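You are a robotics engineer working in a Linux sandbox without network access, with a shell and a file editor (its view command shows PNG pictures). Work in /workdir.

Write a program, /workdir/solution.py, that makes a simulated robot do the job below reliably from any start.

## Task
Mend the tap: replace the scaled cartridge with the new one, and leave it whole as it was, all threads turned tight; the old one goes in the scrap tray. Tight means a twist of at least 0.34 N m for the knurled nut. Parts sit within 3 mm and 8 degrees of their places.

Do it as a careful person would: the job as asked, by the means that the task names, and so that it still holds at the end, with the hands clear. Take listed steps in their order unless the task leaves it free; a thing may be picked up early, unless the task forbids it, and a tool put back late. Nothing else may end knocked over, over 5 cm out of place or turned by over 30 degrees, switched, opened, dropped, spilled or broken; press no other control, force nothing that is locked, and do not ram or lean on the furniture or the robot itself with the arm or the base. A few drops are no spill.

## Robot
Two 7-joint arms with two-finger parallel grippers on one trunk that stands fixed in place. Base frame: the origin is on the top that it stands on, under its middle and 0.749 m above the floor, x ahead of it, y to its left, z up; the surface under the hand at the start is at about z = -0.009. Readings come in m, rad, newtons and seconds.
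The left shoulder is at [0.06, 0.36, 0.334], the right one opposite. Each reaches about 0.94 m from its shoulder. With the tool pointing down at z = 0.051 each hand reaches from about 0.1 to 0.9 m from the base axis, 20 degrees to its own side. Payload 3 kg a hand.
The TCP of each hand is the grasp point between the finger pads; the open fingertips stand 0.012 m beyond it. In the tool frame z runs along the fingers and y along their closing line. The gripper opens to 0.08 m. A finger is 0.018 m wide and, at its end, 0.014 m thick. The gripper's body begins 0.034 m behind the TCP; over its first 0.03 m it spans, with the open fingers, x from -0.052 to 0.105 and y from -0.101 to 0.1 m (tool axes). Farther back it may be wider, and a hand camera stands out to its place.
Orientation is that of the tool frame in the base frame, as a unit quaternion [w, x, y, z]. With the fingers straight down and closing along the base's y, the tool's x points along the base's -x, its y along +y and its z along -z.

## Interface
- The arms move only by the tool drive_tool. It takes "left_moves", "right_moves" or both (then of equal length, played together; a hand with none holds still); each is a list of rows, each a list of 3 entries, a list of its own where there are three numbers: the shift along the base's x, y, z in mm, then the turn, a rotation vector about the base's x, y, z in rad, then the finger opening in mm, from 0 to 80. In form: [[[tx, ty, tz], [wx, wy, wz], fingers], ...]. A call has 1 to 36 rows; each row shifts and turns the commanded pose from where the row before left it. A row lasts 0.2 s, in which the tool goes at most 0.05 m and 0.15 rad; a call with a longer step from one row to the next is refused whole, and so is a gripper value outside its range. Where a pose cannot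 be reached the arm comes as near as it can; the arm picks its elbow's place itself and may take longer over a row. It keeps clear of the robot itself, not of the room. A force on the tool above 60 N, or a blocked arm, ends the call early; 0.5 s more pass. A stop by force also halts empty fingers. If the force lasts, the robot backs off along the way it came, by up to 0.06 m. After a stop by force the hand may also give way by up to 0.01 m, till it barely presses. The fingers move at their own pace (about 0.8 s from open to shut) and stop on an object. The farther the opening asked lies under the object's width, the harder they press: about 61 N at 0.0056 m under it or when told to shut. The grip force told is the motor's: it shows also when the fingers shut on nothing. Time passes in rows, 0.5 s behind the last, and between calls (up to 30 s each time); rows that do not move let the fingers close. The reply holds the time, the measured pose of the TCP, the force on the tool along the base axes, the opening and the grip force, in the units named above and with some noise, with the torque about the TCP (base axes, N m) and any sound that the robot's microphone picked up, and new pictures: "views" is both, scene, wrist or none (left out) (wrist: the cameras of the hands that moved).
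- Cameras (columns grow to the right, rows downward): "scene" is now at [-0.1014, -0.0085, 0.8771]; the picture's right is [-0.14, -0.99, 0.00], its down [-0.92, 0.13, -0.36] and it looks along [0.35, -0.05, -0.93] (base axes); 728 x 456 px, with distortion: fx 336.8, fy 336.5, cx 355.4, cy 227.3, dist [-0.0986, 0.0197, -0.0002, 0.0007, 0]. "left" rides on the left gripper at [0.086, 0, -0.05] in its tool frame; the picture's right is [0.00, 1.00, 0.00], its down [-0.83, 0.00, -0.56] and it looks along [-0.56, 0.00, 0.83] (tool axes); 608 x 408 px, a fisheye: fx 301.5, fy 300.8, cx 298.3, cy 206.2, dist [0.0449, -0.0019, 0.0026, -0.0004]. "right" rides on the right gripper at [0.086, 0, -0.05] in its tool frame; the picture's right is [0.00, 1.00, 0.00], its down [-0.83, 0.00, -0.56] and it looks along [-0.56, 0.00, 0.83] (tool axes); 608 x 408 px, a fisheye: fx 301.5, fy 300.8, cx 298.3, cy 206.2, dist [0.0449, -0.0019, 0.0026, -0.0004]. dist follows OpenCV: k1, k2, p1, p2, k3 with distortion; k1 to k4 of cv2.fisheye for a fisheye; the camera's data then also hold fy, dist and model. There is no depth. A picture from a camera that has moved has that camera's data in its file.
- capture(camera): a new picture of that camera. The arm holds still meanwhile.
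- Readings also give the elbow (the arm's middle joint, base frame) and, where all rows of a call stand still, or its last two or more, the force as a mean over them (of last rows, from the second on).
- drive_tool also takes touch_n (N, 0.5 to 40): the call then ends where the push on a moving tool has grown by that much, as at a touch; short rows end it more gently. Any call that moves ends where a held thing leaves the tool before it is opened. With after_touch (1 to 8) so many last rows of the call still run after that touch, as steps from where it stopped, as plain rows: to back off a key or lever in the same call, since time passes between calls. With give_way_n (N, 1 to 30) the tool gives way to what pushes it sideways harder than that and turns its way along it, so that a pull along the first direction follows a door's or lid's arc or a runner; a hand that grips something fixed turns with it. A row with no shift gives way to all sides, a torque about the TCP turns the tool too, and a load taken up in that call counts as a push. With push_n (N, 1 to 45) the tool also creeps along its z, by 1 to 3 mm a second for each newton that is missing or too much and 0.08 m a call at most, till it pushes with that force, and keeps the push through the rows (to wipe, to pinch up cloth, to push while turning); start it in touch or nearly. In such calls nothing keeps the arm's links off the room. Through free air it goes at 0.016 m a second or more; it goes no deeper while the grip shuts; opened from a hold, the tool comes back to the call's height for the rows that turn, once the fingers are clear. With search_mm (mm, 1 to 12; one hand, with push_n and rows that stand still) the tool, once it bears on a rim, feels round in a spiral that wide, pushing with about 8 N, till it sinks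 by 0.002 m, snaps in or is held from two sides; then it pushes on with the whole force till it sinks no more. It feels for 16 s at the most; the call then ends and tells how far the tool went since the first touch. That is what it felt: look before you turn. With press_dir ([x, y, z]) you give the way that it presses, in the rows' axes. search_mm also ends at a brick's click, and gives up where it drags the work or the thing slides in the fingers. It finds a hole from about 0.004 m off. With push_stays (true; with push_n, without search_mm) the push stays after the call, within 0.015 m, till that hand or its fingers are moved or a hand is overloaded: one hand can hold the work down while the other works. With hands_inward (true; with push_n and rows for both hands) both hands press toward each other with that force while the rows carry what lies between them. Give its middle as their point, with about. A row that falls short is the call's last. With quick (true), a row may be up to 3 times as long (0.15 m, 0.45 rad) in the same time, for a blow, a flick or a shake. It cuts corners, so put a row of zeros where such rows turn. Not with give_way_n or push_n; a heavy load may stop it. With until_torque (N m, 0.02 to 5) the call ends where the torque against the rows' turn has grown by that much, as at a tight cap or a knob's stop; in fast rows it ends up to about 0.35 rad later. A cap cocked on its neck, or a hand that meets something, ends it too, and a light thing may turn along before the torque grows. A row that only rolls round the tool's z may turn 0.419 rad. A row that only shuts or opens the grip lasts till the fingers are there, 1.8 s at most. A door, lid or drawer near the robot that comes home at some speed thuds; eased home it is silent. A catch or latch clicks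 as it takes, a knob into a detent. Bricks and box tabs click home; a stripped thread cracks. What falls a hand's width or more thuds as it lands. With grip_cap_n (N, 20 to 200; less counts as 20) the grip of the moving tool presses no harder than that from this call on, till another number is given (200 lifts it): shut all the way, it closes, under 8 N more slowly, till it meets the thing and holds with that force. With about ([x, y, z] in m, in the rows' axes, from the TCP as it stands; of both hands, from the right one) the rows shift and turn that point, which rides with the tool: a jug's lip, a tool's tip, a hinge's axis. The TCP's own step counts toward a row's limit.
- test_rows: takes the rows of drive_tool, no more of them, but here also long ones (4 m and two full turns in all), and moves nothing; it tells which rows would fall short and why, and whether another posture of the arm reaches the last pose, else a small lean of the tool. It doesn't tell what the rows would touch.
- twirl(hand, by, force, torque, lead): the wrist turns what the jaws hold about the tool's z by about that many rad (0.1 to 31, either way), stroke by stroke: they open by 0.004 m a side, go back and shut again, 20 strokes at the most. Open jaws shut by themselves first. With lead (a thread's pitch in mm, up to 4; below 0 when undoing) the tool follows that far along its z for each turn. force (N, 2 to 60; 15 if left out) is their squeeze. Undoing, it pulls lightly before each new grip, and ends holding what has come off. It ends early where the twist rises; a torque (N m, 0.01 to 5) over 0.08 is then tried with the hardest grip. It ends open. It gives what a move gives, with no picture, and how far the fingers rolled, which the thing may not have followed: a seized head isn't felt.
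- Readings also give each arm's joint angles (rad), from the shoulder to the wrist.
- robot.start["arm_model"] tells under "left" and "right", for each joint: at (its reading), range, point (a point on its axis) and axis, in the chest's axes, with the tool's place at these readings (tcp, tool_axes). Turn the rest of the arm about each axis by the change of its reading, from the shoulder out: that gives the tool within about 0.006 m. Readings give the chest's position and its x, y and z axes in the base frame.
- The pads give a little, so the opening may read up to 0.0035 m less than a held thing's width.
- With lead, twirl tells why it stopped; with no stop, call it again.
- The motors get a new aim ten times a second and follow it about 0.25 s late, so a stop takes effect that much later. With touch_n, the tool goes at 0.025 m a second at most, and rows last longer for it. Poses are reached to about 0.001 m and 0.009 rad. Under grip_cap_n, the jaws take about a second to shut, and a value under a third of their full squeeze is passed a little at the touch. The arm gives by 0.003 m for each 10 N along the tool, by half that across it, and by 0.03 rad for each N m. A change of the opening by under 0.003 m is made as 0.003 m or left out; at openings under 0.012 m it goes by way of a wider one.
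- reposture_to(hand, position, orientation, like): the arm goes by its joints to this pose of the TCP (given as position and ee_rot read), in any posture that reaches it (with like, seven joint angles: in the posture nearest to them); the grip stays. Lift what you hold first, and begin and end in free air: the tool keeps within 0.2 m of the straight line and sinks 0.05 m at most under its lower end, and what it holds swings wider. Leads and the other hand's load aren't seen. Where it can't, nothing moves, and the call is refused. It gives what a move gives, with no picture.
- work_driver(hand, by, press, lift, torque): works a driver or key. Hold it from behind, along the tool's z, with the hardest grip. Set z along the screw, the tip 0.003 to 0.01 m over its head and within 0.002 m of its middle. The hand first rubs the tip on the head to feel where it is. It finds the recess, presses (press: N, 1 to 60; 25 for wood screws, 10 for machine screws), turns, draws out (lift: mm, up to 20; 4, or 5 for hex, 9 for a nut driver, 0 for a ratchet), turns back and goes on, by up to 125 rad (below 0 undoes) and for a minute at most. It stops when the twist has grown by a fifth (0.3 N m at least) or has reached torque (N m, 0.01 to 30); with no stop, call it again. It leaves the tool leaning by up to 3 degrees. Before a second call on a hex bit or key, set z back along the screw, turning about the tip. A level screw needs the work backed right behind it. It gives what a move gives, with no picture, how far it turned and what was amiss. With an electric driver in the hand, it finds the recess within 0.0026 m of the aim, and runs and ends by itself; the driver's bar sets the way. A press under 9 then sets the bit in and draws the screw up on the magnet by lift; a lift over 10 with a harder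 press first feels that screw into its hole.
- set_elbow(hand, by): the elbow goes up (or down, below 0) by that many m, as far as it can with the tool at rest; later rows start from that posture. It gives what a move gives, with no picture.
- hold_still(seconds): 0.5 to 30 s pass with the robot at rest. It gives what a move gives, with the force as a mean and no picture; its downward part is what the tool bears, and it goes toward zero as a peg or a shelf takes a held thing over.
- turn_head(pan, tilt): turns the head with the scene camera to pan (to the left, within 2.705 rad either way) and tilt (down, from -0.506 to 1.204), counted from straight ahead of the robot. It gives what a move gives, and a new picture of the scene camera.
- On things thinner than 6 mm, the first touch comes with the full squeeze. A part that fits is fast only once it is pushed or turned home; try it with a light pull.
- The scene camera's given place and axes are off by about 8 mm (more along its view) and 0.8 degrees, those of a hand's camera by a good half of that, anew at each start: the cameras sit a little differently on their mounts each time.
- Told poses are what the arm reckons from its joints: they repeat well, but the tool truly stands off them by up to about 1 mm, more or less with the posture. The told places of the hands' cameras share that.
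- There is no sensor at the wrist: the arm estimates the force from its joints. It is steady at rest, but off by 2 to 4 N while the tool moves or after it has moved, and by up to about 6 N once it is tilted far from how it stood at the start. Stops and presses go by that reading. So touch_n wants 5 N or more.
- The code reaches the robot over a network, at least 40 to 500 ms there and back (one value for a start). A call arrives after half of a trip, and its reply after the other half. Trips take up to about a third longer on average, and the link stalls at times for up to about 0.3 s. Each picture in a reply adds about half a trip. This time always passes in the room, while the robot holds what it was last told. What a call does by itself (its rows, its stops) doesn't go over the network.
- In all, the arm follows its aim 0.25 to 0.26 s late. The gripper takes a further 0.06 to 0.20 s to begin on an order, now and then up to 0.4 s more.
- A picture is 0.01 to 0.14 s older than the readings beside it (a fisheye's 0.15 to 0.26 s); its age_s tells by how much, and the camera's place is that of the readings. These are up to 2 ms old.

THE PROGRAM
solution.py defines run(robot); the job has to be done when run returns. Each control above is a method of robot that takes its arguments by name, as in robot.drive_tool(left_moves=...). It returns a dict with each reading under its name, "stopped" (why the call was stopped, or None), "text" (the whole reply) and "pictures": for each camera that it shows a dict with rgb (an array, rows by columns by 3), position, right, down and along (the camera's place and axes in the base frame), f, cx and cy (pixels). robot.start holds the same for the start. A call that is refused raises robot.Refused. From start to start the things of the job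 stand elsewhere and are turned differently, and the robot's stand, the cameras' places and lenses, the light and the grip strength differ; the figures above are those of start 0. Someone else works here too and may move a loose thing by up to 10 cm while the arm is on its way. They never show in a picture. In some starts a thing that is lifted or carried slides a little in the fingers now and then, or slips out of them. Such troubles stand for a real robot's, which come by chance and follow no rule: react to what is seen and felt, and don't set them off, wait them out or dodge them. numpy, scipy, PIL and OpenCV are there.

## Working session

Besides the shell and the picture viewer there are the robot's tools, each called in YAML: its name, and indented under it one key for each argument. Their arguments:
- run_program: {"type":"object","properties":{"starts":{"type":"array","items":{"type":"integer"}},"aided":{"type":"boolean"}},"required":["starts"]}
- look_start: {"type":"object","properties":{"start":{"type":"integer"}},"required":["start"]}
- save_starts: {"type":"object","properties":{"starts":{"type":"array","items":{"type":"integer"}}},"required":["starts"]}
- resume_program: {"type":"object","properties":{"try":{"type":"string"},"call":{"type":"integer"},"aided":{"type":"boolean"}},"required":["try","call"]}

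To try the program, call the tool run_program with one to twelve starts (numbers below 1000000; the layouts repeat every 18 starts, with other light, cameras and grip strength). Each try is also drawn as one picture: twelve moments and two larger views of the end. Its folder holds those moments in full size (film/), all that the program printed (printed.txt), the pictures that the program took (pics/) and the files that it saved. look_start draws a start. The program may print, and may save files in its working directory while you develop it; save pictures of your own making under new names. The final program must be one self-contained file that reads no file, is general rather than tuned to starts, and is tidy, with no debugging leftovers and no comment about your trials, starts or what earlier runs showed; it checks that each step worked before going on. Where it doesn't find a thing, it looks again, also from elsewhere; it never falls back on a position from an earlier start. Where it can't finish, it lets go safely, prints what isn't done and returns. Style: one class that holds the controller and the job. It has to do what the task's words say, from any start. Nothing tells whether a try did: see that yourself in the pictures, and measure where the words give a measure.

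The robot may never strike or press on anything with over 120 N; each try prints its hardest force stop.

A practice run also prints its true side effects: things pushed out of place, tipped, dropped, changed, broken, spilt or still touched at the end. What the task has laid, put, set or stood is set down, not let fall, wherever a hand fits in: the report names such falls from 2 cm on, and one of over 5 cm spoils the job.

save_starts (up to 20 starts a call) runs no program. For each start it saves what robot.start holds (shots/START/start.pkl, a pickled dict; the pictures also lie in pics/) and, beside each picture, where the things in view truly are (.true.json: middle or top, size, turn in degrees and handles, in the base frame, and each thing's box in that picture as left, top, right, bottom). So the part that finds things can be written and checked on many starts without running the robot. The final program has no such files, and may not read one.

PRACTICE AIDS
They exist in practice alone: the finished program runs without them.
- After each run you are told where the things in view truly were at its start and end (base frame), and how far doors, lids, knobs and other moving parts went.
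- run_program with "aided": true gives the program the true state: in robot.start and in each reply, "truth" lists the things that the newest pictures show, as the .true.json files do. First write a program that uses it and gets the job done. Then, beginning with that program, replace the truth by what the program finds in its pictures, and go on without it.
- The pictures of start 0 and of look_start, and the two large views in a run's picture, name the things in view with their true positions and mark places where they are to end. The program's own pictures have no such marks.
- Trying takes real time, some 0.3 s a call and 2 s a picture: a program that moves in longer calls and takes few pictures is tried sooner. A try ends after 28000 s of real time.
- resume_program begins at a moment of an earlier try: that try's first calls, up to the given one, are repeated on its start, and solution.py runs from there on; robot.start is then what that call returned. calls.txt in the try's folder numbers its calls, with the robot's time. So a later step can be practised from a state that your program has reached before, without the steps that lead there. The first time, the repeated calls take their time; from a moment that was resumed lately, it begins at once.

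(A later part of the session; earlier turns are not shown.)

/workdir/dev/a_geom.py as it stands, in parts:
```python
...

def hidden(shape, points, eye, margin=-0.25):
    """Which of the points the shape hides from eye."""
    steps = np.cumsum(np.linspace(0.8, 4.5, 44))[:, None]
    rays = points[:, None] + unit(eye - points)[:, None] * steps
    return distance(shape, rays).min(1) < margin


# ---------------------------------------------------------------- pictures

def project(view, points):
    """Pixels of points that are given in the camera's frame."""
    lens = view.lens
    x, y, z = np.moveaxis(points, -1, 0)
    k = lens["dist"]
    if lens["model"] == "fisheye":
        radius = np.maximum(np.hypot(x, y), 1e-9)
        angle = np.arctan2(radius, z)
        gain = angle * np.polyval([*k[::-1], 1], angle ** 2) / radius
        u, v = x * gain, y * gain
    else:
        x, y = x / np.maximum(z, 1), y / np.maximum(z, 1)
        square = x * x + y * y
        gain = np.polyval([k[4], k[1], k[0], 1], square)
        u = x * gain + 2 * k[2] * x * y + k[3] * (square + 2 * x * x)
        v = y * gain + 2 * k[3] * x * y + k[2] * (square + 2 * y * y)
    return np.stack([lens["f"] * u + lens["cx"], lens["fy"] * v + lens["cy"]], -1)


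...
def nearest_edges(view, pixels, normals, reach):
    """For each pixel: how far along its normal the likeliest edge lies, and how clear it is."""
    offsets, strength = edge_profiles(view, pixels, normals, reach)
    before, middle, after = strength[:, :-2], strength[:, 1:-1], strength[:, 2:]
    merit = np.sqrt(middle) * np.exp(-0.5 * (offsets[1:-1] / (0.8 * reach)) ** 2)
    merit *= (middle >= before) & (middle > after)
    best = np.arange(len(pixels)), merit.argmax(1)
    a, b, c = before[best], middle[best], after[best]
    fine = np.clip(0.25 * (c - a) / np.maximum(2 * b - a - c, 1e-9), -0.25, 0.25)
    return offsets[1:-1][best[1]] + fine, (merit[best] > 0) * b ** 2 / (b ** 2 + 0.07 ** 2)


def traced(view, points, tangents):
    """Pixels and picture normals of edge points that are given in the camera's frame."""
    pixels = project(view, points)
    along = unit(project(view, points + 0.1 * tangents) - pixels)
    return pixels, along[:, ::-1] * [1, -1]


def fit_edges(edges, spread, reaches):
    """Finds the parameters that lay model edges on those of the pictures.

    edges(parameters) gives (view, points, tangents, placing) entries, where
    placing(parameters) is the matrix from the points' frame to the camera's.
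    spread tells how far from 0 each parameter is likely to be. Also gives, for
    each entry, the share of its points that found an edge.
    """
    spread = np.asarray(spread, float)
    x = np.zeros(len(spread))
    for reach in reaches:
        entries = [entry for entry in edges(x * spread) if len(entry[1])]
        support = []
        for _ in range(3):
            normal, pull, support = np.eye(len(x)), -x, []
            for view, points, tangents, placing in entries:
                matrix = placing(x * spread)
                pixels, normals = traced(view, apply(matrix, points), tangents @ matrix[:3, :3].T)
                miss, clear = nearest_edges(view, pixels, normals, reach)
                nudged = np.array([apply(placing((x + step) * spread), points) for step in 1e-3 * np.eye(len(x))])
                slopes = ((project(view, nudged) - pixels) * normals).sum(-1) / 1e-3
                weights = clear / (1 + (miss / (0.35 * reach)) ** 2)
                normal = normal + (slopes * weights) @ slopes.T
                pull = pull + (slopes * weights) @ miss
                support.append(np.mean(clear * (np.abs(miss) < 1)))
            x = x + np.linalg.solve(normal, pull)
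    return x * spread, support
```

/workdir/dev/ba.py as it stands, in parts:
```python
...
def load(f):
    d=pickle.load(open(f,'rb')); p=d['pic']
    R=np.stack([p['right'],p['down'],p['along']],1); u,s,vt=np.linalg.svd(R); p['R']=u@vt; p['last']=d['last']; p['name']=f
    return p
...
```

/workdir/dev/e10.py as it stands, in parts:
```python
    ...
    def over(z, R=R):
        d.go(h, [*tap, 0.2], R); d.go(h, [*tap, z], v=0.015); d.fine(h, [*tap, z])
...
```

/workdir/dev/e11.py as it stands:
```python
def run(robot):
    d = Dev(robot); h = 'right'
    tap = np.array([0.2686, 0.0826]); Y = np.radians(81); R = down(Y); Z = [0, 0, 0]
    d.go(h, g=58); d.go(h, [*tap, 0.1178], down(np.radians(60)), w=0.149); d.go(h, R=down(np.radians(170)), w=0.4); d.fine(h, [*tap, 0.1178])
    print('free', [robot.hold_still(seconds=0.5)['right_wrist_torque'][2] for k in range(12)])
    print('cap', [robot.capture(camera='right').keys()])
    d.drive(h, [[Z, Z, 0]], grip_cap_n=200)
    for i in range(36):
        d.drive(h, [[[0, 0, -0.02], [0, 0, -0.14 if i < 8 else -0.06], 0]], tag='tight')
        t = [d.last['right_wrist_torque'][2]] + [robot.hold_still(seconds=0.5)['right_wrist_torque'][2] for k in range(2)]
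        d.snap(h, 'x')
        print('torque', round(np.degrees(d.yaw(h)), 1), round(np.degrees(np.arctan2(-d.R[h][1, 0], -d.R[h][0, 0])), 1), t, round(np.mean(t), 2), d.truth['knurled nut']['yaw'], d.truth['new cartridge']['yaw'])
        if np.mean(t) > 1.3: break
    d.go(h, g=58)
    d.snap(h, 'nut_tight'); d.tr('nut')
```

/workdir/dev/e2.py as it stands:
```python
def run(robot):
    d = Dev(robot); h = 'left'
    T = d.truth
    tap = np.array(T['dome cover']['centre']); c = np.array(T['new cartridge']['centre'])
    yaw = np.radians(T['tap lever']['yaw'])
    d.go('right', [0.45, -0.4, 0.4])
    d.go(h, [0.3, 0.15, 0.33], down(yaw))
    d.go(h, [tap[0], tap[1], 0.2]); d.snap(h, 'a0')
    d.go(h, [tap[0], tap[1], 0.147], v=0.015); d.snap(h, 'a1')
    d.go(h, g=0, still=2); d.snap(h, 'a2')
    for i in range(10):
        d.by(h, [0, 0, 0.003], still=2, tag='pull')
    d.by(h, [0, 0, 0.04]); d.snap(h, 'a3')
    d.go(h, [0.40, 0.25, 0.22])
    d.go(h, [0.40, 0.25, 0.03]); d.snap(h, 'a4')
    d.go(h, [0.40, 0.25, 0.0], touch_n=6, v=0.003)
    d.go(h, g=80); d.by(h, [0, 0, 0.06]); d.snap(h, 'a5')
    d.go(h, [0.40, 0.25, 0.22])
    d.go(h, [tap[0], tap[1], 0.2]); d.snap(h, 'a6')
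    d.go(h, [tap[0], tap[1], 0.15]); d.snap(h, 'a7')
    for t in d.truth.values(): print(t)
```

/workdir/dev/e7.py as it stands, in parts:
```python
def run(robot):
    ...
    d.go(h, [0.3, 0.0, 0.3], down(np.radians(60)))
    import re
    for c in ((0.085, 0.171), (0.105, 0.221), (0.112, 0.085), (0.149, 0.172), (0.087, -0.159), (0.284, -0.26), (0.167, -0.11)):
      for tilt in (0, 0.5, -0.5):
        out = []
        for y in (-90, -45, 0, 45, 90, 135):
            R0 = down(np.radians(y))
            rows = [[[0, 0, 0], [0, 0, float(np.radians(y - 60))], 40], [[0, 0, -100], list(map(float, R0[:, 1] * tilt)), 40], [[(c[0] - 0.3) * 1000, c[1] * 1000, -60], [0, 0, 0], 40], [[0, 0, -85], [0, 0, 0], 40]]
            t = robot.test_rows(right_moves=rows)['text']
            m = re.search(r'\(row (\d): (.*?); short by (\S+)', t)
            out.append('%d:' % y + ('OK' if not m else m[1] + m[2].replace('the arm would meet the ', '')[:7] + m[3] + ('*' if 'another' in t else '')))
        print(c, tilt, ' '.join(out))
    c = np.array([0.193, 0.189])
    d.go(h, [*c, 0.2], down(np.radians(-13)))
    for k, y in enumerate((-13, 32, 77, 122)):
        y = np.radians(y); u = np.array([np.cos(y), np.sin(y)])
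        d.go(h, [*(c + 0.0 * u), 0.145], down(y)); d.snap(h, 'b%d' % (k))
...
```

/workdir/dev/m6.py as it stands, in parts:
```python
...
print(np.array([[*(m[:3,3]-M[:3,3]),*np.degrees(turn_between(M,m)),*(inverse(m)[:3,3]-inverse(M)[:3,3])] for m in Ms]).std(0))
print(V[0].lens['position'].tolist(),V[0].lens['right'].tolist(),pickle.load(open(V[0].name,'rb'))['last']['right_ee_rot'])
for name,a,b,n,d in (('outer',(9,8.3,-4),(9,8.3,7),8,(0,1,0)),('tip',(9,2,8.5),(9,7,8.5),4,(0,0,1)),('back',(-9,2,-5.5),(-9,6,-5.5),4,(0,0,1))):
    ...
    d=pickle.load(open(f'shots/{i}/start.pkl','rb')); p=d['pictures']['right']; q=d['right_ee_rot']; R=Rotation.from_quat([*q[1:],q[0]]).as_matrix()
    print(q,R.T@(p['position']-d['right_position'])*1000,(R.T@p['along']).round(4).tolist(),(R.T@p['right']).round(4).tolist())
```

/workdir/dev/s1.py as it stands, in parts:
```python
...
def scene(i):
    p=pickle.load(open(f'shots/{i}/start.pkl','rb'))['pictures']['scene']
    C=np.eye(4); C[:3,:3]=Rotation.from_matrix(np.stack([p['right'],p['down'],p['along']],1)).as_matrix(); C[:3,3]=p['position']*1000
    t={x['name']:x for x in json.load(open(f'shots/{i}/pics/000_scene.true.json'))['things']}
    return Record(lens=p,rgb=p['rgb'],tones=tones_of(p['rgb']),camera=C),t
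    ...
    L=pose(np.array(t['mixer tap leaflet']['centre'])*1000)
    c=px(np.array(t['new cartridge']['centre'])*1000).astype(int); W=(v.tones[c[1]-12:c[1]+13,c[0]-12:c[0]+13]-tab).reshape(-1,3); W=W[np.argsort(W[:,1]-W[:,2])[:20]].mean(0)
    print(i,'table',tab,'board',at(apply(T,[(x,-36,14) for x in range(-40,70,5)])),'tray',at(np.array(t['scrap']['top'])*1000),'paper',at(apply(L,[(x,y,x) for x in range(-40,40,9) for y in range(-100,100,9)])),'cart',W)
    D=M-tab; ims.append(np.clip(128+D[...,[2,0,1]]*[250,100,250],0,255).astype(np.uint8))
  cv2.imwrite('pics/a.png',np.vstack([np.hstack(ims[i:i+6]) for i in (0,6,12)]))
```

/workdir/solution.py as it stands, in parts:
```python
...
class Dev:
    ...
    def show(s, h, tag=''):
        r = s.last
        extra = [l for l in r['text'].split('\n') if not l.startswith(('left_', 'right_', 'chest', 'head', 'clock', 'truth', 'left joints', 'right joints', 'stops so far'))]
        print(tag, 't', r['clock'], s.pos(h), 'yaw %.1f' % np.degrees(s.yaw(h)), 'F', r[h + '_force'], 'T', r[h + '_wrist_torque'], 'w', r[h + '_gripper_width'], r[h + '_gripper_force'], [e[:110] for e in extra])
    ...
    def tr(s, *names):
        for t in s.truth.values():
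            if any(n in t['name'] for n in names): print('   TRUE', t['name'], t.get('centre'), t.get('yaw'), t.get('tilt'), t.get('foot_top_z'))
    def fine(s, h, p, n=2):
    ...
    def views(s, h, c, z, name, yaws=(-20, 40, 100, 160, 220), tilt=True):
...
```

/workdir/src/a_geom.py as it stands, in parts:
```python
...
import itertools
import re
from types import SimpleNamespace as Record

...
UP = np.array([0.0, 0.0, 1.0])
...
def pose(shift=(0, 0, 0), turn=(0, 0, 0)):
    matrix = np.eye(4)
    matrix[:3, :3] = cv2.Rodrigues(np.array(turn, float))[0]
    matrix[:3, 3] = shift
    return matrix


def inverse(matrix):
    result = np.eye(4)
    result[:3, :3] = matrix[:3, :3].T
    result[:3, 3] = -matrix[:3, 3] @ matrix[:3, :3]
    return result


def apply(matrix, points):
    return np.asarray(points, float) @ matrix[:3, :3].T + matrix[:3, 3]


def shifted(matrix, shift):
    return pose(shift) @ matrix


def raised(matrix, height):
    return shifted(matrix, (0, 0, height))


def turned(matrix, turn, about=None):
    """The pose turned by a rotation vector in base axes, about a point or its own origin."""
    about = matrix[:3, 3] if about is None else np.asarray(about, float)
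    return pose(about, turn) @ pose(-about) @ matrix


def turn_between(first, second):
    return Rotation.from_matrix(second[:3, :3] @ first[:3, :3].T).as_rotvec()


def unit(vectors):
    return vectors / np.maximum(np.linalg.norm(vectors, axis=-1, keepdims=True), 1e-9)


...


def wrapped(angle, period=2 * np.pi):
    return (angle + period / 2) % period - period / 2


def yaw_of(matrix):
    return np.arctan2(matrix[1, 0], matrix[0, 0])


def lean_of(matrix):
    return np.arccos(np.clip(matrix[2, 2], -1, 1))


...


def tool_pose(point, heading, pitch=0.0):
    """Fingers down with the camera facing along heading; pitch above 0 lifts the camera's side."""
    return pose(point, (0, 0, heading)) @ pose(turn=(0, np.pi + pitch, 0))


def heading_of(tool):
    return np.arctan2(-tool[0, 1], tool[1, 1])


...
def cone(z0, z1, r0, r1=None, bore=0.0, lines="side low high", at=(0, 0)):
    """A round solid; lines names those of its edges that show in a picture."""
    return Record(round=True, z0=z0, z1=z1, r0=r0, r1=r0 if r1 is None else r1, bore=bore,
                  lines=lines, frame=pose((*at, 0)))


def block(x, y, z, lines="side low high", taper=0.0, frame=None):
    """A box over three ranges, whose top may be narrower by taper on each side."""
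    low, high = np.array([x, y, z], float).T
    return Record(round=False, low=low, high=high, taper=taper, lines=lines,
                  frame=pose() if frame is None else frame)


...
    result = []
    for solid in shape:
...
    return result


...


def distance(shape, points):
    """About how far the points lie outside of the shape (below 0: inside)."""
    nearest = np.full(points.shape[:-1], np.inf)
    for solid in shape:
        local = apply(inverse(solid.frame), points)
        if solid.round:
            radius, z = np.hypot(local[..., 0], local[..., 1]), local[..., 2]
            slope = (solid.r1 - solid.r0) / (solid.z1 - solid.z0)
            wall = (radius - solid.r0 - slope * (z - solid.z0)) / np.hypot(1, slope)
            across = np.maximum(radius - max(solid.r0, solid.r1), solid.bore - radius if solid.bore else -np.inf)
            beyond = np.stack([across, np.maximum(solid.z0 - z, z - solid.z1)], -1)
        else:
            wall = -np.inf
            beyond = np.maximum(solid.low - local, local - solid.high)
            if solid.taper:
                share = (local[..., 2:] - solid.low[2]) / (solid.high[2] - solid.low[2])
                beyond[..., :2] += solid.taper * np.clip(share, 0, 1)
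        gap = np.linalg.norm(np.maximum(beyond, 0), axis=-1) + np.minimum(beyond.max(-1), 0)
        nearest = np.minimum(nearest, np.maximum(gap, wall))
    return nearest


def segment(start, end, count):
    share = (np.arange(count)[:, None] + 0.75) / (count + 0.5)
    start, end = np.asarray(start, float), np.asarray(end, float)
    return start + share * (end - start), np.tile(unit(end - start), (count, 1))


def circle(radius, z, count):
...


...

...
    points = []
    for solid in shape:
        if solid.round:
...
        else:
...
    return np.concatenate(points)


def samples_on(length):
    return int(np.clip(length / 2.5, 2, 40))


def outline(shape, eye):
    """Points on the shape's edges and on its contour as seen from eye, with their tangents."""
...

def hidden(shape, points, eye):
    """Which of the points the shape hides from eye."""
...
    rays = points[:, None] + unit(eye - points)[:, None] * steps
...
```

```bash
cd /workdir && cp src/a_geom.py dev/a_geom.py && python3 - <<'EOF'
s=open('/workdir/src/a_geom.py').read()
head,rest=s.split('# ---------------------------------------------------------------- pictures')
head=head.replace('''def lean_of(matrix):
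    return np.arccos(np.clip(matrix[2, 2], -1, 1))
''','''def lean_of(matrix):
    return np.arccos(np.clip(matrix[2, 2], -1, 1))


def apart(first, second):
    return np.linalg.norm(first[:3, 3] - second[:3, 3])
''')
head=head.replace('''def distance(shape, points):''','''def scaled(shape, scale):
    result = []
    for solid in shape:
        lengths = {name: value * scale for name, value in vars(solid).items() if name not in ("round", "lines", "frame")}
        frame = shifted(solid.frame, (scale - 1) * solid.frame[:3, 3])
        result.append(Record(round=solid.round, lines=solid.lines, frame=frame, **lengths))
    return result


def placed(shape, matrix):
    return [Record(**{**vars(solid), "frame": matrix @ solid.frame}) for solid in shape]


def distance(shape, points):''')
head=head.replace('''def samples_on(length):''','''def skin(shape, spacing=9.0):
    """Points spread over the shape's surface."""
    points = []
    for solid in shape:
        if solid.round:
            levels = np.linspace((solid.r0, solid.z0), (solid.r1, solid.z1), 2 + int((solid.z1 - solid.z0) / spacing))
            local = np.concatenate([circle(r, z, 4 + int(6 * r / spacing))[0] for r, z in levels])
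        else:
            local = grid(*(np.linspace(a, b, 2 + int((b - a) / spacing)) for a, b in zip(solid.low, solid.high)))
            local = local[((local == solid.low) | (local == solid.high)).any(-1)]
        points.append(apply(solid.frame, local))
    return np.concatenate(points)


def samples_on(length):''')
head=head.replace('''def wrapped(''','''def grid(*axes):
    return np.stack(np.meshgrid(*axes, indexing="ij"), -1)


def wrapped(''')
head=head.replace('''    steps = np.cumsum(np.linspace(0.8, 4.5, 44))[:, None]
    rays = points[:, None] + unit(eye - points)[:, None] * steps
    return distance(shape, rays).min(1) < margin''','''    steps = np.cumsum(np.geomspace(0.9, 14, 48))[:, None]
    rays = points[:, None] + unit(eye - points)[:, None] * steps
    return distance(shape, rays).min(1) < -0.25''').replace('def hidden(shape, points, eye, margin=-0.25)','def hidden(shape, points, eye)')
open('/workdir/src/a_geom.py','w').write(head)
EOF
cat > src/b_things.py <<'EOF'
# ---------------------------------------------------------------- the things

BOARD = [block((-62.5, 81.9), (-52.9, 52.9), (0.5, 18.9)), block((-3, 23), (-75, 75), (0, 4), "")]
BODY = [cone(18.9, 93.3, 25.6, lines="side"), cone(93.3, 105.3, 20.15, bore=17.2, lines=""),
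        block((20, 132.5), (-14, 14), (36, 55.6), "high", frame=pose(turn=(0, -0.19, 0)))]
CARTRIDGE = [cone(0.5, 8.7, 16.5), cone(8.7, 36.4, 16.5, lines="side high"), cone(36.4, 48, 11.4, lines="side high"),
             block((-4.87, 4.87), (-4.87, 4.87), (48.5, 74), "side low"),
             block((-4.87, 4.87), (-4.87, 4.87), (74, 77.3), "side high", taper=1.42),
             block((-3.6, 3.6), (-19.3, 19.3), (16.2, 24.1))]
NUT = [cone(0, 23.5, 23.26, bore=20.3, lines="side low under"), cone(23.5, 27.15, 23.26, bore=11.9, lines="high mouth")]
RING = [cone(0, 8.5, 16.6, bore=11.6, lines="side low high mouth under")]
DOME = [cone(0, 30.7, 25.8, bore=23.8, lines="side low"), cone(30.7, 35.5, 25.8, 25.1, 22, "side"),
        cone(35.5, 39.8, 25.1, 22.9, 13.1, "side"), cone(39.8, 43, 22.9, 19.6, 13.1, "side"),
        cone(43, 45.1, 19.6, 15.2, 13.1, "side mouth")]
LEVER = [cone(0, 22.2, 21.05, lines="side high"), cone(22.2, 25.5, 21.05, 14.9, lines="side"),
         cone(25.5, 27.5, 14.9, 5, lines=""),
         block((18, 90.2), (-9.8, 9.8), (16, 21.2), "low high", frame=pose(turn=(0, -0.129, 0)))]
TRAY = [block((-66, 66), y, (0, 29)) for y in ((-51, -43), (43, 51))]
TRAY += [block(x, (-51, 51), (0, 29)) for x in ((-66, -57), (57, 66))]
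LEAFLET = [block((-12, 60), (-250, 250), (0, 370), frame=pose(turn=(0, 0.56, 0))),
           block((120, 230), (-250, 250), (0, 200))]
ROBOT = [cone(0, 110, 75), cone(0, 900, 45, at=(-30, 0)), block((-100, 150), (250, 470), (0, 15)),
         cone(0, 400, 85, at=(60, 360)), block((-100, 150), (-470, -250), (0, 15)), cone(0, 400, 85, at=(60, -360))]

STEM_TOP = 159.9
THREAD_PITCH = 1.5
THREAD_LENGTH = 5.0

SHOULDER = np.array([60.0, -360.0, 334.0])
CAMERA_MOUNT = pose((86.2, 0.25, -50.65), (0, -0.5977, 0)) @ pose(turn=(0, 0, np.pi / 2))
FINGERTIP = 12.0
PALM = 34.5
HAND = [block((-31, 31), (-101, 101), (-100, -PALM)), block((31, 105), (-17, 17), (-90, -PALM)),
        block((-52, -31), (-25, 25), (-90, -PALM)), cone(-270, -100, 55)]


def fingers(opening):
    half = opening / 2
    one = [block((-9, 9), (half, half + 14), (-6, FINGERTIP)), block((-10, 10), (half + 8, half + 21), (-15, -6)),
           block((-11, 11), (half + 12, half + 30), (-PALM, -15))]
    return one + placed(one, pose(turn=(0, 0, np.pi)))


def pad_edges(opening):
    """The edges of the dark finger pads that stand out in every picture of the hand's camera."""
    lines = (segment((9, 9, -4), (9, 9, 7), 8), segment((9, 2, 9.3), (9, 7, 9.3), 4),
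             segment((-9, 2, -5.25), (-9, 6, -5.25), 4))
    points, tangents = (np.concatenate(column) for column in zip(*lines))
    points[:, 1] += opening / 2
    return np.r_[points, points * [1, -1, 1]], np.r_[tangents, tangents * [1, -1, 1]]


EOF
cat > src/c_see.py <<'EOF'
# ---------------------------------------------------------------- pictures

MAP_STEP = 4.0
MAP = grid(np.arange(-20, 760, MAP_STEP), np.arange(-600, 600, MAP_STEP), [0.0])[:, :, 0]


def told_camera(picture):
    axes = np.stack([picture["right"], picture["down"], picture["along"]], 1)
    return pose(1000 * np.array(picture["position"]), Rotation.from_matrix(axes).as_rotvec())


def view_of(picture):
    """A picture as brightness, redness and blueness, on log scales so that shade leaves the last two alone."""
    smooth = cv2.GaussianBlur(np.asarray(picture["rgb"], np.float32), (0, 0), 0.7)
    red, green, blue = np.moveaxis(np.log(smooth + 25), -1, 0)
    usable = np.zeros(red.shape, np.float32)
    usable[4:-4, 4:-4] = 1
    if picture["model"] == "fisheye":
        rows, columns = np.indices(red.shape)
        usable *= np.hypot(columns - picture["cx"], rows - picture["cy"]) < 1.08 * picture["f"]
    return Record(lens=picture, camera=told_camera(picture), usable=usable, edge_maps=None,
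                  tones=np.dstack([(red + green + blue) / 3, red - green, blue - green]))


def project(view, points):
    """Pixels of points that are given in the camera's frame."""
    lens = view.lens
    x, y, z = np.moveaxis(points, -1, 0)
    k = lens["dist"]
    if lens["model"] == "fisheye":
        radius = np.maximum(np.hypot(x, y), 1e-9)
        angle = np.arctan2(radius, z)
        gain = angle * np.polyval([*k[::-1], 1], np.minimum(angle, 1.5) ** 2) / radius
        u, v = x * gain, y * gain
    else:
        x, y = x / np.maximum(z, 1), y / np.maximum(z, 1)
        square = x * x + y * y
        gain = np.polyval([k[4], k[1], k[0], 1], square)
        u = x * gain + 2 * k[2] * x * y + k[3] * (square + 2 * x * x)
        v = y * gain + 2 * k[3] * x * y + k[2] * (square + 2 * y * y)
    return np.stack([lens["f"] * u + lens["cx"], lens["fy"] * v + lens["cy"]], -1)


def pixels_of(view, points):
    return project(view, apply(inverse(view.camera), points))


def sample(image, pixels):
    flat = pixels.reshape(len(pixels), -1, 2).astype(np.float32)
    values = cv2.remap(image, flat, None, cv2.INTER_LINEAR, borderMode=cv2.BORDER_REPLICATE)
    return values.reshape(pixels.shape[:-1] + image.shape[2:])


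def silhouette(view, shape, border):
    """The pixels that a shape in the base frame covers, with a border round them."""
    mask = np.zeros(view.usable.shape, np.uint8)
    for solid in shape:
        points = apply(inverse(view.camera), skin([solid], 25))
        points = points[points[:, 2] > 0]
        if len(points):
            cv2.fillConvexPoly(mask, cv2.convexHull(np.clip(project(view, points), -3000, 3000).astype(np.int32)), 1)
    return cv2.dilate(mask, np.ones((2 * border + 1,) * 2, np.uint8)) > 0


def table_map(view, height):
    """The picture laid out on a level plane, with its colours told against that of the table."""
    pixels = pixels_of(view, MAP + height * UP)
    tones, seen = sample(view.tones, pixels), sample(view.usable, pixels) > 0.9
    middle = seen & (MAP[..., 0] > 60) & (MAP[..., 0] < 620) & (np.abs(MAP[..., 1]) < 450)
    known = tones[middle if middle.any() else ...].reshape(-1, 3)
    order = np.argsort(known[:, 1] - known[:, 2])
    light, red, blue = np.moveaxis(tones - np.median(known[order[:len(order) // 2]], 0), -1, 0)
    warmth = red - blue
    bare = seen & (np.abs(cv2.blur(warmth, (3, 3))) < 0.13) & (np.abs(light) < 0.5)
    return Record(seen=seen, bare=bare, light=light, red=red * seen, warmth=warmth * seen)


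def best_stamp(patches, yaws):
    """Where on the table map the masks best fill their rectangles: (mask, x range, y range, weight) each."""
    size = int(max(np.hypot(np.abs(x).max(), np.abs(y).max()) for _, x, y, _ in patches) / MAP_STEP) + 1
    offsets = MAP_STEP * grid(np.arange(-size, size + 1), np.arange(-size, size + 1), [0])[:, :, 0]
    found = []
    for yaw in yaws:
        u, v, _ = np.moveaxis(apply(pose(turn=(0, 0, -yaw)), offsets), -1, 0)
        score = 0
        for mask, x, y, weight in patches:
            kernel = ((u > x[0]) & (u < x[1]) & (v > y[0]) & (v < y[1])).astype(np.float32)
            score += weight * cv2.filter2D(mask.astype(np.float32), -1, kernel / kernel.sum(),
                                           borderType=cv2.BORDER_CONSTANT)
        found.append((score.max(), pose(MAP.reshape(-1, 3)[score.argmax()], (0, 0, yaw))))
    return max(found, key=lambda entry: entry[0])


def find_rectangle(mask, bare, half_length, half_width):
    """The pose of a rectangle of the mask with bare table round it, or None."""
    x, y = np.array([-half_length, half_length]), np.array([-half_width, half_width])
    outer = [-20, 20]
    score, place = best_stamp([(mask * 1.0 - 0.6 * bare, x, y, 1), (bare * 1.0 - 0.5 * mask, x + outer, y + outer, 1)],
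                              np.radians(np.arange(0, 180, 3)))
    return place if score > 0.4 else None


def find_board(table):
    return find_rectangle((table.warmth > 0.36) & (table.red < 0.44), table.bare, 75, 55)


def find_tray(table):
    return find_rectangle(table.red > 0.44, table.bare, 63, 48)


def find_leaflet(table):
    """The middle of the leaflet's lower edge, with x toward its back, or None."""
    paper = (table.warmth > 0.11) & (table.light > -0.15)
    score, place = best_stamp([(paper, (0, 60), (-215, 215), 1), (table.bare, (-30, 0), (-215, 215), 1),
                               (table.bare, (0, 40), (215, 290), 0.2), (table.bare, (0, 40), (-290, -215), 0.2)],
                              np.radians(np.arange(-50, 51, 2)))
    return place if score > 1.5 else None


def visible_edges(view, shape, place, covers=()):
    """Points and tangents, in the shape's frame, of those edges that the camera can see."""
    points, tangents = outline(shape, apply(inverse(place), view.camera[:3, 3]))
    there = apply(place, points)
    seen = sample(view.usable, pixels_of(view, there)) > 0.9
    seen[seen] = ~hidden(placed(shape, place) + list(covers), there[seen], view.camera[:3, 3])
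    return points[seen], tangents[seen]


def traced(view, points, tangents):
    """Pixels and picture normals of edge points that are given in the camera's frame."""
    pixels = project(view, points)
    along = unit(project(view, points + 0.1 * tangents) - pixels)
    return pixels, along[:, ::-1] * [1, -1]


def edge_maps(view):
    """For twelve directions: how clearly an edge with that normal runs by each pixel."""
    if view.edge_maps is None:
        tones = view.tones * np.float32([1, 1.5, 1.5])
        du, dv = cv2.Sobel(tones, -1, 1, 0) / 4, cv2.Sobel(tones, -1, 0, 1) / 4
        uu, uv, vv = (cv2.blur((a * b).sum(-1), (3, 3)) for a, b in ((du, du), (du, dv), (dv, dv)))
        faint = 0.04 ** 2 + 2 * np.percentile(uu + vv, 30)
        view.edge_maps = np.array([
            np.maximum(((uu - vv) * np.cos(angle) + 2 * uv * np.sin(angle)) / (uu + vv + faint), 0) ** 2 * view.usable
            for angle in np.arange(12) * np.pi / 6], np.float32)
    return view.edge_maps


def match(view, shape, places, ways, covers=()):
    """The best of the poses, each tried with shifts of up to the given vectors either way, and its score."""
    maps, best = edge_maps(view), (0.0, places[0])
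    step = 2.5 * apart(view.camera, places[0]) / view.lens["f"]
    shares = grid(*(np.linspace(-1, 1, 2 * int(np.linalg.norm(way) / step) + 3) for way in ways))
    shifts = shares.reshape(-1, len(ways)) @ np.array(ways, float)
    for place in places:
        points, tangents = visible_edges(view, shape, place, covers)
        if len(points) < 20:
            continue
        matrix = inverse(view.camera) @ place
        pixels, normals = traced(view, apply(matrix, points), tangents @ matrix[:3, :3].T)
        layer = np.rint(np.arctan2(normals[:, 1], normals[:, 0]) * 12 / np.pi).astype(int) % 12
        slopes = pixels_of(view, apply(place, points) + np.eye(3)[:, None]) - pixels
        moved = np.rint(pixels + np.tensordot(shifts, slopes, 1)).astype(int)
        columns, rows = np.moveaxis(np.clip(moved, 0, np.array(maps.shape[:0:-1]) - 1), -1, 0)
        scores = maps[layer, rows, columns].sum(1) / (len(points) + 15)
        if scores.max() > best[0]:
            best = scores.max(), shifted(place, shifts[scores.argmax()])
    return best


def nearest_edges(view, pixels, normals, reach):
    """For each pixel: how far along its normal the likeliest edge lies, and how clear it is."""
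    offsets = np.arange(-reach - 1.5, reach + 1.6, 0.5)
    along = np.array([-1.5, 0, 1.5])[:, None] * (normals[:, ::-1] * [1, -1])[:, None, None]
    tones = sample(view.tones, pixels[:, None, None] + offsets[:, None, None] * normals[:, None, None] + along).mean(2)
    strength = np.linalg.norm((tones[:, 4:] - tones[:, :-4]) * [1, 1.5, 1.5], axis=-1)
    before, middle, after = strength[:, :-2], strength[:, 1:-1], strength[:, 2:]
    merit = np.sqrt(middle) * np.exp(-0.5 * (offsets[3:-3] / (0.8 * reach)) ** 2)
    merit *= (middle >= before) & (middle > after)
    best = np.arange(len(pixels)), merit.argmax(1)
    a, b, c = before[best], middle[best], after[best]
    fine = np.clip(0.25 * (c - a) / np.maximum(2 * b - a - c, 1e-9), -0.25, 0.25)
    return offsets[3:-3][best[1]] + fine, (merit[best] > 0) * b ** 2 / (b ** 2 + 0.07 ** 2)


def fit_edges(edges, spread, reaches):
    """Finds the parameters that lay model edges on those of the pictures.

    edges(parameters) gives (view, points, tangents, placing) entries, where
    placing(parameters) is the matrix from the points' frame to the camera's.
    spread tells how far from 0 each parameter is likely to be. Also gives the
    share of the points that found an edge.
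    """
    spread = np.asarray(spread, float)
    x, support = np.zeros(len(spread)), []
    for reach in reaches:
        entries = [entry for entry in edges(x * spread) if len(entry[1])]
        for _ in range(3):
            normal, pull, support = np.eye(len(x)), -x, [0] * 10
            for view, points, tangents, placing in entries:
                matrix = placing(x * spread)
                pixels, normals = traced(view, apply(matrix, points), tangents @ matrix[:3, :3].T)
                miss, clear = nearest_edges(view, pixels, normals, reach)
                nudged = np.array([apply(placing((x + step) * spread), points) for step in 1e-3 * np.eye(len(x))])
                slopes = ((project(view, nudged) - pixels) * normals).sum(-1) / 1e-3
                weights = clear / (1 + (miss / (0.35 * reach)) ** 2)
                normal = normal + (slopes * weights) @ slopes.T
                pull = pull + (slopes * weights) @ miss
                support.extend(clear * (np.abs(miss) < 1))
            x = x + np.linalg.solve(normal, pull)
    return x * spread, np.mean(support)


def fit_pose(views, shape, start, spread, covers=(), frame=None, reaches=(4, 2.5, 2)):
    """Refines a pose by shifts along and turns about the axes of frame; gives it with its support."""
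    frame = pose(start[:3, 3]) if frame is None else frame

    def place(x):
        return frame @ pose(x[:3], x[3:]) @ inverse(frame) @ start

    def edges(x):
        return [(view, *visible_edges(view, shape, place(x), covers),
                 lambda x, view=view: inverse(view.camera) @ place(x)) for view in views]

    change, support = fit_edges(edges, spread, reaches)
    return place(change), support


def calibrate(sightings, mount, site, scale, reaches):
    """Finds the hand camera's mount and the tap's place and size together.

    sightings pairs each view with the shape, in the tap's frame, that it shows.
    """
    def mounted(x):
        return mount @ pose(x[:3], x[3:6])

    def sited(x):
        return site @ pose(x[6:9], (0, 0, x[9]))

    def edges(x):
        entries = []
        for view, shape in sightings:
            view.camera = view.tool @ mounted(x)
            entries.append((view, *pad_edges(view.opening), lambda x: inverse(mounted(x))))
            entries.append((view, *visible_edges(view, scaled(shape, scale), sited(x)),
                            lambda x, view=view: inverse(view.tool @ mounted(x)) @ sited(x)
                            @ np.diag([1 + x[10]] * 3 + [1])))
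        return entries

    change, support = fit_edges(edges, [3, 3, 3, 0.01, 0.01, 0.01, 5, 5, 5, 0.03, 0.03], reaches)
    return mounted(change), sited(change), scale * (1 + change[10]), support


EOF
cat > dev/lib.py <<'EOF'
import sys,glob,pickle,json,time,os
exec(compile(''.join(open(f).read() for f in sorted(glob.glob('/workdir/src/*.py'))),'/workdir/build/plain.py','exec'))
np.set_printoptions(precision=2,suppress=True,linewidth=190)
def sheet(ims,out,cols=4):
    ims=list(ims)
    while len(ims)%cols: ims.append(ims[0]*0)
    cv2.imwrite(out,np.vstack([np.hstack(ims[i:i+cols]) for i in range(0,len(ims),cols)])[...,::-1])
def overlay(v,shape,T,covers=(),size=320,pad=14,text=''):
    P=visible_edges(v,shape,T,covers)[0]; p=pixels_of(v,apply(T,P)) if len(P) else np.array([[0,0],[608,408.]])
    c=(p.min(0)+p.max(0))/2; k=size/((p.max(0)-p.min(0)).max()+2*pad); k=-k if v.lens['model']=='fisheye' else k
    A=np.array([[k,0,size/2-k*c[0]],[0,k,size/2-k*c[1]]]); im=cv2.warpAffine(np.asarray(v.lens['rgb']),A,(size,size),flags=cv2.INTER_CUBIC)
    for q in p@A[:,:2].T+A[:,2]: cv2.circle(im,(int(q[0]*16),int(q[1]*16)),12,(0,255,0),-1,cv2.LINE_AA,4)
    cv2.putText(im,text,(2,12),0,0.42,(255,255,0),1,cv2.LINE_AA)
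    return im
def P6(T): return np.r_[T[:3,3],np.degrees([yaw_of(T),lean_of(T)])]
EOF
cat > dev/s2.py <<'EOF'
from lib import *
for i in sorted(map(int,os.listdir('shots'))):
    v=view_of(pickle.load(open(f'shots/{i}/start.pkl','rb'))['pictures']['scene']); t={x['name']:x for x in json.load(open(f'shots/{i}/pics/000_scene.true.json'))['things']}
    TP=lambda n,k='centre': pose(np.array(t[n][k])*[1000,1000,0],(0,0,np.radians(t[n]['yaw'])))
    import lib; sc=[]; bs=lib.best_stamp
    def spy(*a): r=bs(*a); sc.append(r[0]); return r
    lib.best_stamp=spy; t0=time.time()
    B,T,L=find_board(table_map(v,15)),find_tray(table_map(v,15)),find_leaflet(table_map(v,-5)); lib.best_stamp=bs
    E=lambda A,B: None if A is None else np.r_[(inverse(B)@A)[:2,3],np.degrees(wrapped(yaw_of(A)-yaw_of(B),np.pi))].round()
    print(i,np.array(sc),E(B,TP('dome cover')@pose((10,0,0))),E(T,TP('scrap','top')),E(L,TP('mixer tap leaflet')@pose(turn=(0,0,np.pi/2))@pose((-t['mixer tap leaflet']['size'][1]*500,0,0))),round(time.time()-t0,1))
EOF
mkdir -p build; python3 dev/s2.py
```

```text
0 [0.73 0.97 2.  ] [-12.  -7.   1.] [-16.  -3.   0.] [ 2. 12.  1.] 1.3
1 [0.75 0.95 2.31] [-13. -22.   3.] [-17.  -9.  -1.] [-13.  19.   0.] 1.3
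2 [0.72 0.93 2.3 ] [  3. -17. -20.] [ 4. 18.  0.] [ 13. -23.   1.] 1.3
3 [0.69 0.98 2.09] [  0. -11.   9.] [ 5.  0. -2.] [  2. -11.   1.] 1.3
4 [0.75 1.01 2.35] [ 8. -9.  4.] [3. 4. 1.] [-8. -5.  0.] 1.3
5 [0.72 0.94 2.36] [ -6. -29. -17.] [ 3. -1. -1.] [  4. -10.   0.] 1.3
6 [0.75 0.95 2.13] [-9.  8.  1.] [-11.  11.  -1.] [20. 19.  0.] 1.2
7 [0.72 1.02 2.32] [ 0. -7.  2.] [-1.  5. -1.] [ 7. -4.  2.] 1.2
8 [0.72 1.01 2.29] [ -3. -12.   3.] [1. 1. 1.] [1. 6. 1.] 1.2
9 [0.74 1.01 2.28] [ -5. -12.   3.] [-6. -6.  0.] [-4. 10.  0.] 1.3
10 [0.74 1.02 2.29] [  5. -22. -22.] [ 7. -3.  6.] [ -5. -21.   0.] 1.3
11 [0.71 1.   2.28] [3. 9. 2.] [ 0. 11.  0.] [18.  5. -2.] 1.2
12 [0.75 0.94 2.35] [ -8. -21.   1.] [-12. -11.  -1.] [-16.   9.  -2.] 1.3
13 [0.72 0.86 2.26] [-25. -16. -23.] [  8.   9. -83.] [ 7. 24.  2.] 1.3
14 [0.7  0.91 2.27] [ -9. -31. -17.] [-0. 11.  2.] [ 5. 25.  0.] 1.3
15 [0.71 0.94 1.91] [-22. -24. -21.] [-14.   9.   0.] [-3. 19.  1.] 1.3
16 [0.72 0.95 2.37] [  4. -25. -17.] [ 1.  8. -4.] [ 5. -6.  0.] 1.2
17 [0.69 0.97 2.38] [-7.  0.  3.] [-3.  7. -1.] [8. 2. 0.] 1.3
```

```bash
cd /workdir && cat >> src/b_things.py <<'EOF'
def parts_at(scale):
    """The loose parts at their true size.

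    seat is the height of a part's foot in the tap, height that of the grip over
    its foot. period is the turn after which it looks the same (0: any turn),
    spins are the hand's headings on it, twists the turns to try when it is fitted.
    """
    def part(name, shape, seat, width, height, colour, squeeze=200, push=10, period=0, spins=range(0, 360, 20),
             twists=(0,)):
        return Record(name=name, shape=scaled(shape, scale), seat=seat * scale, width=width * scale, height=height,
                      colour=colour, squeeze=squeeze, push=push, period=np.radians(period), spins=np.radians(spins),
                      twists=itertools.cycle(np.radians(twists)), pose=None, where="tap")

    def under_palm(seat):
        return (STEM_TOP - seat) * scale - PALM + 1.2

    def cartridge(name, colour):
        return part(name, CARTRIDGE, 82.6, 9.7, 48.5 * scale + FINGERTIP + 2.5, colour, period=180,
                    spins=(0, 90, 180, 270), twists=(0, 6, -6, 90))

    return (part("lever", LEVER, 140.2, 42.1, 15.5 * scale, (0.1, 0.25), push=12, period=360,
                 spins=(180, 150, 210, 0, 30, 330), twists=(-2, 3, -7)),
            part("dome cover", DOME, 93.35, 51.6, under_palm(93.35), (0.1, 0.25), squeeze=40, push=16),
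            part("stop ring", RING, 122.6, 33.2, FINGERTIP + 1.3, (0.7, 0.9), squeeze=30, push=8),
            part("knurled nut", NUT, 95.45, 46.5, under_palm(95.45 + THREAD_LENGTH), (0.35, 0.9), push=8),
            cartridge("old cartridge", (0.2, 0.5)), cartridge("new cartridge", (-0.3, -0.5)))


EOF
cat > src/d_paths.py <<'EOF'
# ---------------------------------------------------------------- paths

def wrist_of(tool):
    """Where the right arm's wrist joint stands at this pose of the tool."""
    axis = tool[:3, 2]
    flange = tool[:3, 3] - 207 * axis
    inward = (SHOULDER - flange) * [1, 1, 0]
    return flange + 88 * unit(inward - axis * (inward @ axis))


def easy_heading(point):
    """The heading at which the right wrist is in the middle of its range."""
    return np.arctan2(point[1] - SHOULDER[1], point[0] - SHOULDER[0]) + np.pi / 4


def roll_of(tool):
    return wrapped(heading_of(tool) - easy_heading(wrist_of(tool)))


def within_reach(tool):
    return 190 < np.linalg.norm(wrist_of(tool) - SHOULDER) < 725 and abs(roll_of(tool)) < 2.7 and tool[2, 2] < -0.45


def line(start, end, step=35.0):
    """The poses of a straight move; the heading goes round the way that the wrist allows."""
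    first, last = (easy_heading(wrist_of(tool)) + roll_of(tool) for tool in (start, end))
    level = turned(start, -first * UP)
    lean, shift = turn_between(level, turned(end, -last * UP)), end[:3, 3] - start[:3, 3]
    count = 1 + int(max(np.linalg.norm(shift) / step, (np.linalg.norm(lean) + abs(last - first)) / 0.145))
    return [shifted(turned(turned(level, share * lean), (first + share * (last - first)) * UP), share * shift)
            for share in np.linspace(0, 1, count + 1)]


def path_through(poses):
    return [each for start, end in zip(poses, poses[1:]) if not np.allclose(start, end) for each in line(start, end)]


def rows_of(path, opening):
    return [[(end[:3, 3] - start[:3, 3]).tolist(), turn_between(start, end).tolist(), float(opening)]
            for start, end in zip(path, path[1:])]


def screw_rows(angle, rise, opening, step=0.4):
    """Rows that turn the tool about the vertical while it rises."""
    count = 1 + int(abs(angle) / step)
    return [[[0, 0, float(rise / count)], [0, 0, float(angle / count)], float(opening)]] * count


EOF
cat > src/e_job.py <<'EOF'
# ---------------------------------------------------------------- the job

class TapMender:
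    """Works with the right hand. A step that goes wrong raises RuntimeError and is tried again."""

    def __init__(self, robot):
        self.robot = robot
        self.reading = robot.start
        self.opening = 80.0
        self.mount = CAMERA_MOUNT
        self.sightings = []
        self.site = self.tray = self.leaflet = self.scene = self.room = None
        self.scale = 1.12
        self.parts = parts_at(self.scale)
        self.lever, self.dome, self.ring, self.nut, self.old, self.new = self.parts
        self.held = self.in_hand = None

    def work(self):
        steps = [("find and measure the tap", self.survey),
                 ("take the lever off", lambda: self.bring(self.lever, "table")),
                 ("take the dome cover off", lambda: self.bring(self.dome, "table")),
                 ("measure the open tap", self.measure_open_tap),
                 ("take the stop ring off", lambda: self.bring(self.ring, "table")),
                 ("take the knurled nut off", lambda: self.bring(self.nut, "table")),
                 ("put the old cartridge in the scrap tray", lambda: self.bring(self.old, "tray")),
                 ("put the new cartridge in", lambda: self.bring(self.new, "tap")),
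                 ("screw the knurled nut tight", lambda: self.bring(self.nut, "tap")),
                 ("put the stop ring on", lambda: self.bring(self.ring, "tap")),
                 ("press the dome cover on", lambda: self.bring(self.dome, "tap")),
                 ("put the lever on", lambda: self.bring(self.lever, "tap"))]
        try:
            while steps:
                steps[0][1]()
                print("Done:", steps.pop(0)[0])
        except (RuntimeError, self.robot.Refused) as trouble:
            print(f"Giving up: {trouble}. Not done:", "; ".join(name for name, _ in steps))
        try:
            self.withdraw()
        except (RuntimeError, self.robot.Refused) as trouble:
            print(f"Not done: take the hand clear ({trouble})")

    # ------------------------------------------------------------ moving

    def measured(self, hand="right"):
        w, x, y, z = self.reading[hand + "_ee_rot"]
        return pose(1000 * np.array(self.reading[hand + "_position"]), Rotation.from_quat([x, y, z, w]).as_rotvec())

    def width(self):
        return 1000 * self.reading["right_gripper_width"]

    def drive(self, rows, **options):
        """Plays the rows and tells whether they ran to their end."""
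        complete = True
        while rows and complete:
            self.reading = self.robot.drive_tool(right_moves=rows[:36], **options)
            self.opening, rows = rows[:36][-1][2], rows[36:]
            complete = not self.reading["stopped"] and "out of reach" not in self.reading["text"]
        if self.held:
            part = self.held
            part.pose = self.measured() @ self.in_hand
            if self.width() < 0.85 * part.width - 3:
                self.held, part.where = None, "lost"
                raise RuntimeError(f"the {part.name} slipped out of the fingers")
        return complete

    def move(self, target, step=35.0, **options):
        return self.drive(rows_of(line(self.measured(), target, step), self.opening), **options)

    def rise(self, height):
        if height > 0 and not self.move(raised(self.measured(), height), 12):
            raise RuntimeError("the hand was stopped on its way up")

    def set_fingers(self, opening, **options):
        self.drive(screw_rows(0, 0, opening), **options)

    def lower(self, target, beyond=0.0, step=3.0):
        """Goes down till it touches, at most so far beyond the target; gives the height left over the target."""
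        gap = np.inf
        for _ in range(3):
            self.move(raised(target, -beyond), step, touch_n=6)
            before, gap = gap, self.measured()[2, 3] - target[2, 3]
            if gap < 1.5 or gap > before - 0.5:
                break
        return gap

    def obstacles(self, without=()):
        """All that stands round the hand, as one shape in the base frame."""
        things = [(scaled(BOARD + BODY, self.scale), self.site), (TRAY, self.tray), (LEAFLET, self.leaflet)]
        things += [(part.shape, part.pose) for part in self.parts
                   if part.where not in ("hand", "lost") and not any(part is other for other in without)]
        return ROBOT + [solid for shape, place in things if place is not None for solid in placed(shape, place)]

    def is_clear(self, path, opening, margin, without=(), load=True):
        """Whether hand, wrist and load keep that far from everything, and the hand's body from the table."""
        shape, body = self.obstacles(without), skin(HAND, 14)
        tips = skin(fingers(opening) + (placed(self.held.shape, self.in_hand) if self.held and load else []))
        for tool in path:
            wrist = wrist_of(tool)
            forearm = wrist + np.outer([0, 60, 120], unit((SHOULDER - wrist) * [1, 1, 0]) + 0.4 * UP)
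            if (apply(tool, body)[:, 2].min() < self.site[2, 3] + 5
                    or distance(shape, apply(tool, np.r_[body, tips])).min() < margin
                    or distance(shape[len(ROBOT):], forearm).min() < 65):
                return False
        return True

    def can_follow(self, path):
        coarse = [path[index] for index in np.unique(np.linspace(0, len(path) - 1, 30).round().astype(int))]
        return "every row is in reach" in self.robot.test_rows(right_moves=rows_of(coarse, self.opening))["text"]

    def travel(self, target, opening=None, onward=()):
        """Goes to the target by a clear way, if there is one from which the arm also reaches the onward poses."""
        if not all(within_reach(tool) for tool in (target, *onward)):
            return False
        start, span = self.measured(), max(self.width(), opening or 0)
        hub = tool_pose(self.site[:3, 3] + 280 * UP, easy_heading(self.site[:3, 3]))
        lifts = sorted(itertools.product((0, 40, 90, 150, 220), repeat=2), key=sum)
        for via in ([], [hub]):
            ways = ([raised(start, first), *via, raised(target, second)] for first, second in lifts)
            clear = (way for way in ways
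                     if all(self.is_clear(line(a, b, 18)[1:], span, 13) for a, b in zip(way, way[1:] + [target])))
            for way in itertools.islice(clear, 2):
                path = path_through([start, *way, target])
                if self.can_follow([start] + path + path_through([target, *onward]) + [(target, *onward)[-1]]):
                    if not self.drive(rows_of(path, self.opening if opening is None else opening)):
                        raise RuntimeError("the arm was stopped on its way")
                    return True
        return False

    def park_left_arm(self):
        start = self.measured("left")
        stations = [start, tool_pose((350, 700, 450), 0.8), tool_pose((20, 820, 450), 1.6)]
        rows = rows_of(path_through(stations), 80)
        for index in range(0, len(rows), 36):
            self.reading = self.robot.drive_tool(left_moves=rows[index:index + 36])
        if self.measured("left")[1, 3] < 600:
            raise RuntimeError("the left arm did not get out of the way")

    def withdraw(self):
        """Sets down what the hand still holds and takes the hand up, clear of everything."""
        if self.held:
            self.lift_clear()
            self.set_down(self.held, "table")
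        self.set_fingers(80)
        self.rise(320 - self.measured()[2, 3])

    # ------------------------------------------------------------ looking

    def look(self):
        self.drive(screw_rows(0, 0, self.opening), views="wrist")
        view = view_of(self.reading["pictures"]["right"])
        view.tool = view.camera @ inverse(CAMERA_MOUNT)
        view.tool[:3, 3] = self.measured()[:3, 3]
        view.camera, view.opening = view.tool @ self.mount, self.width()
        view.usable[silhouette(view, placed(fingers(view.opening), view.tool), 2)] = 0
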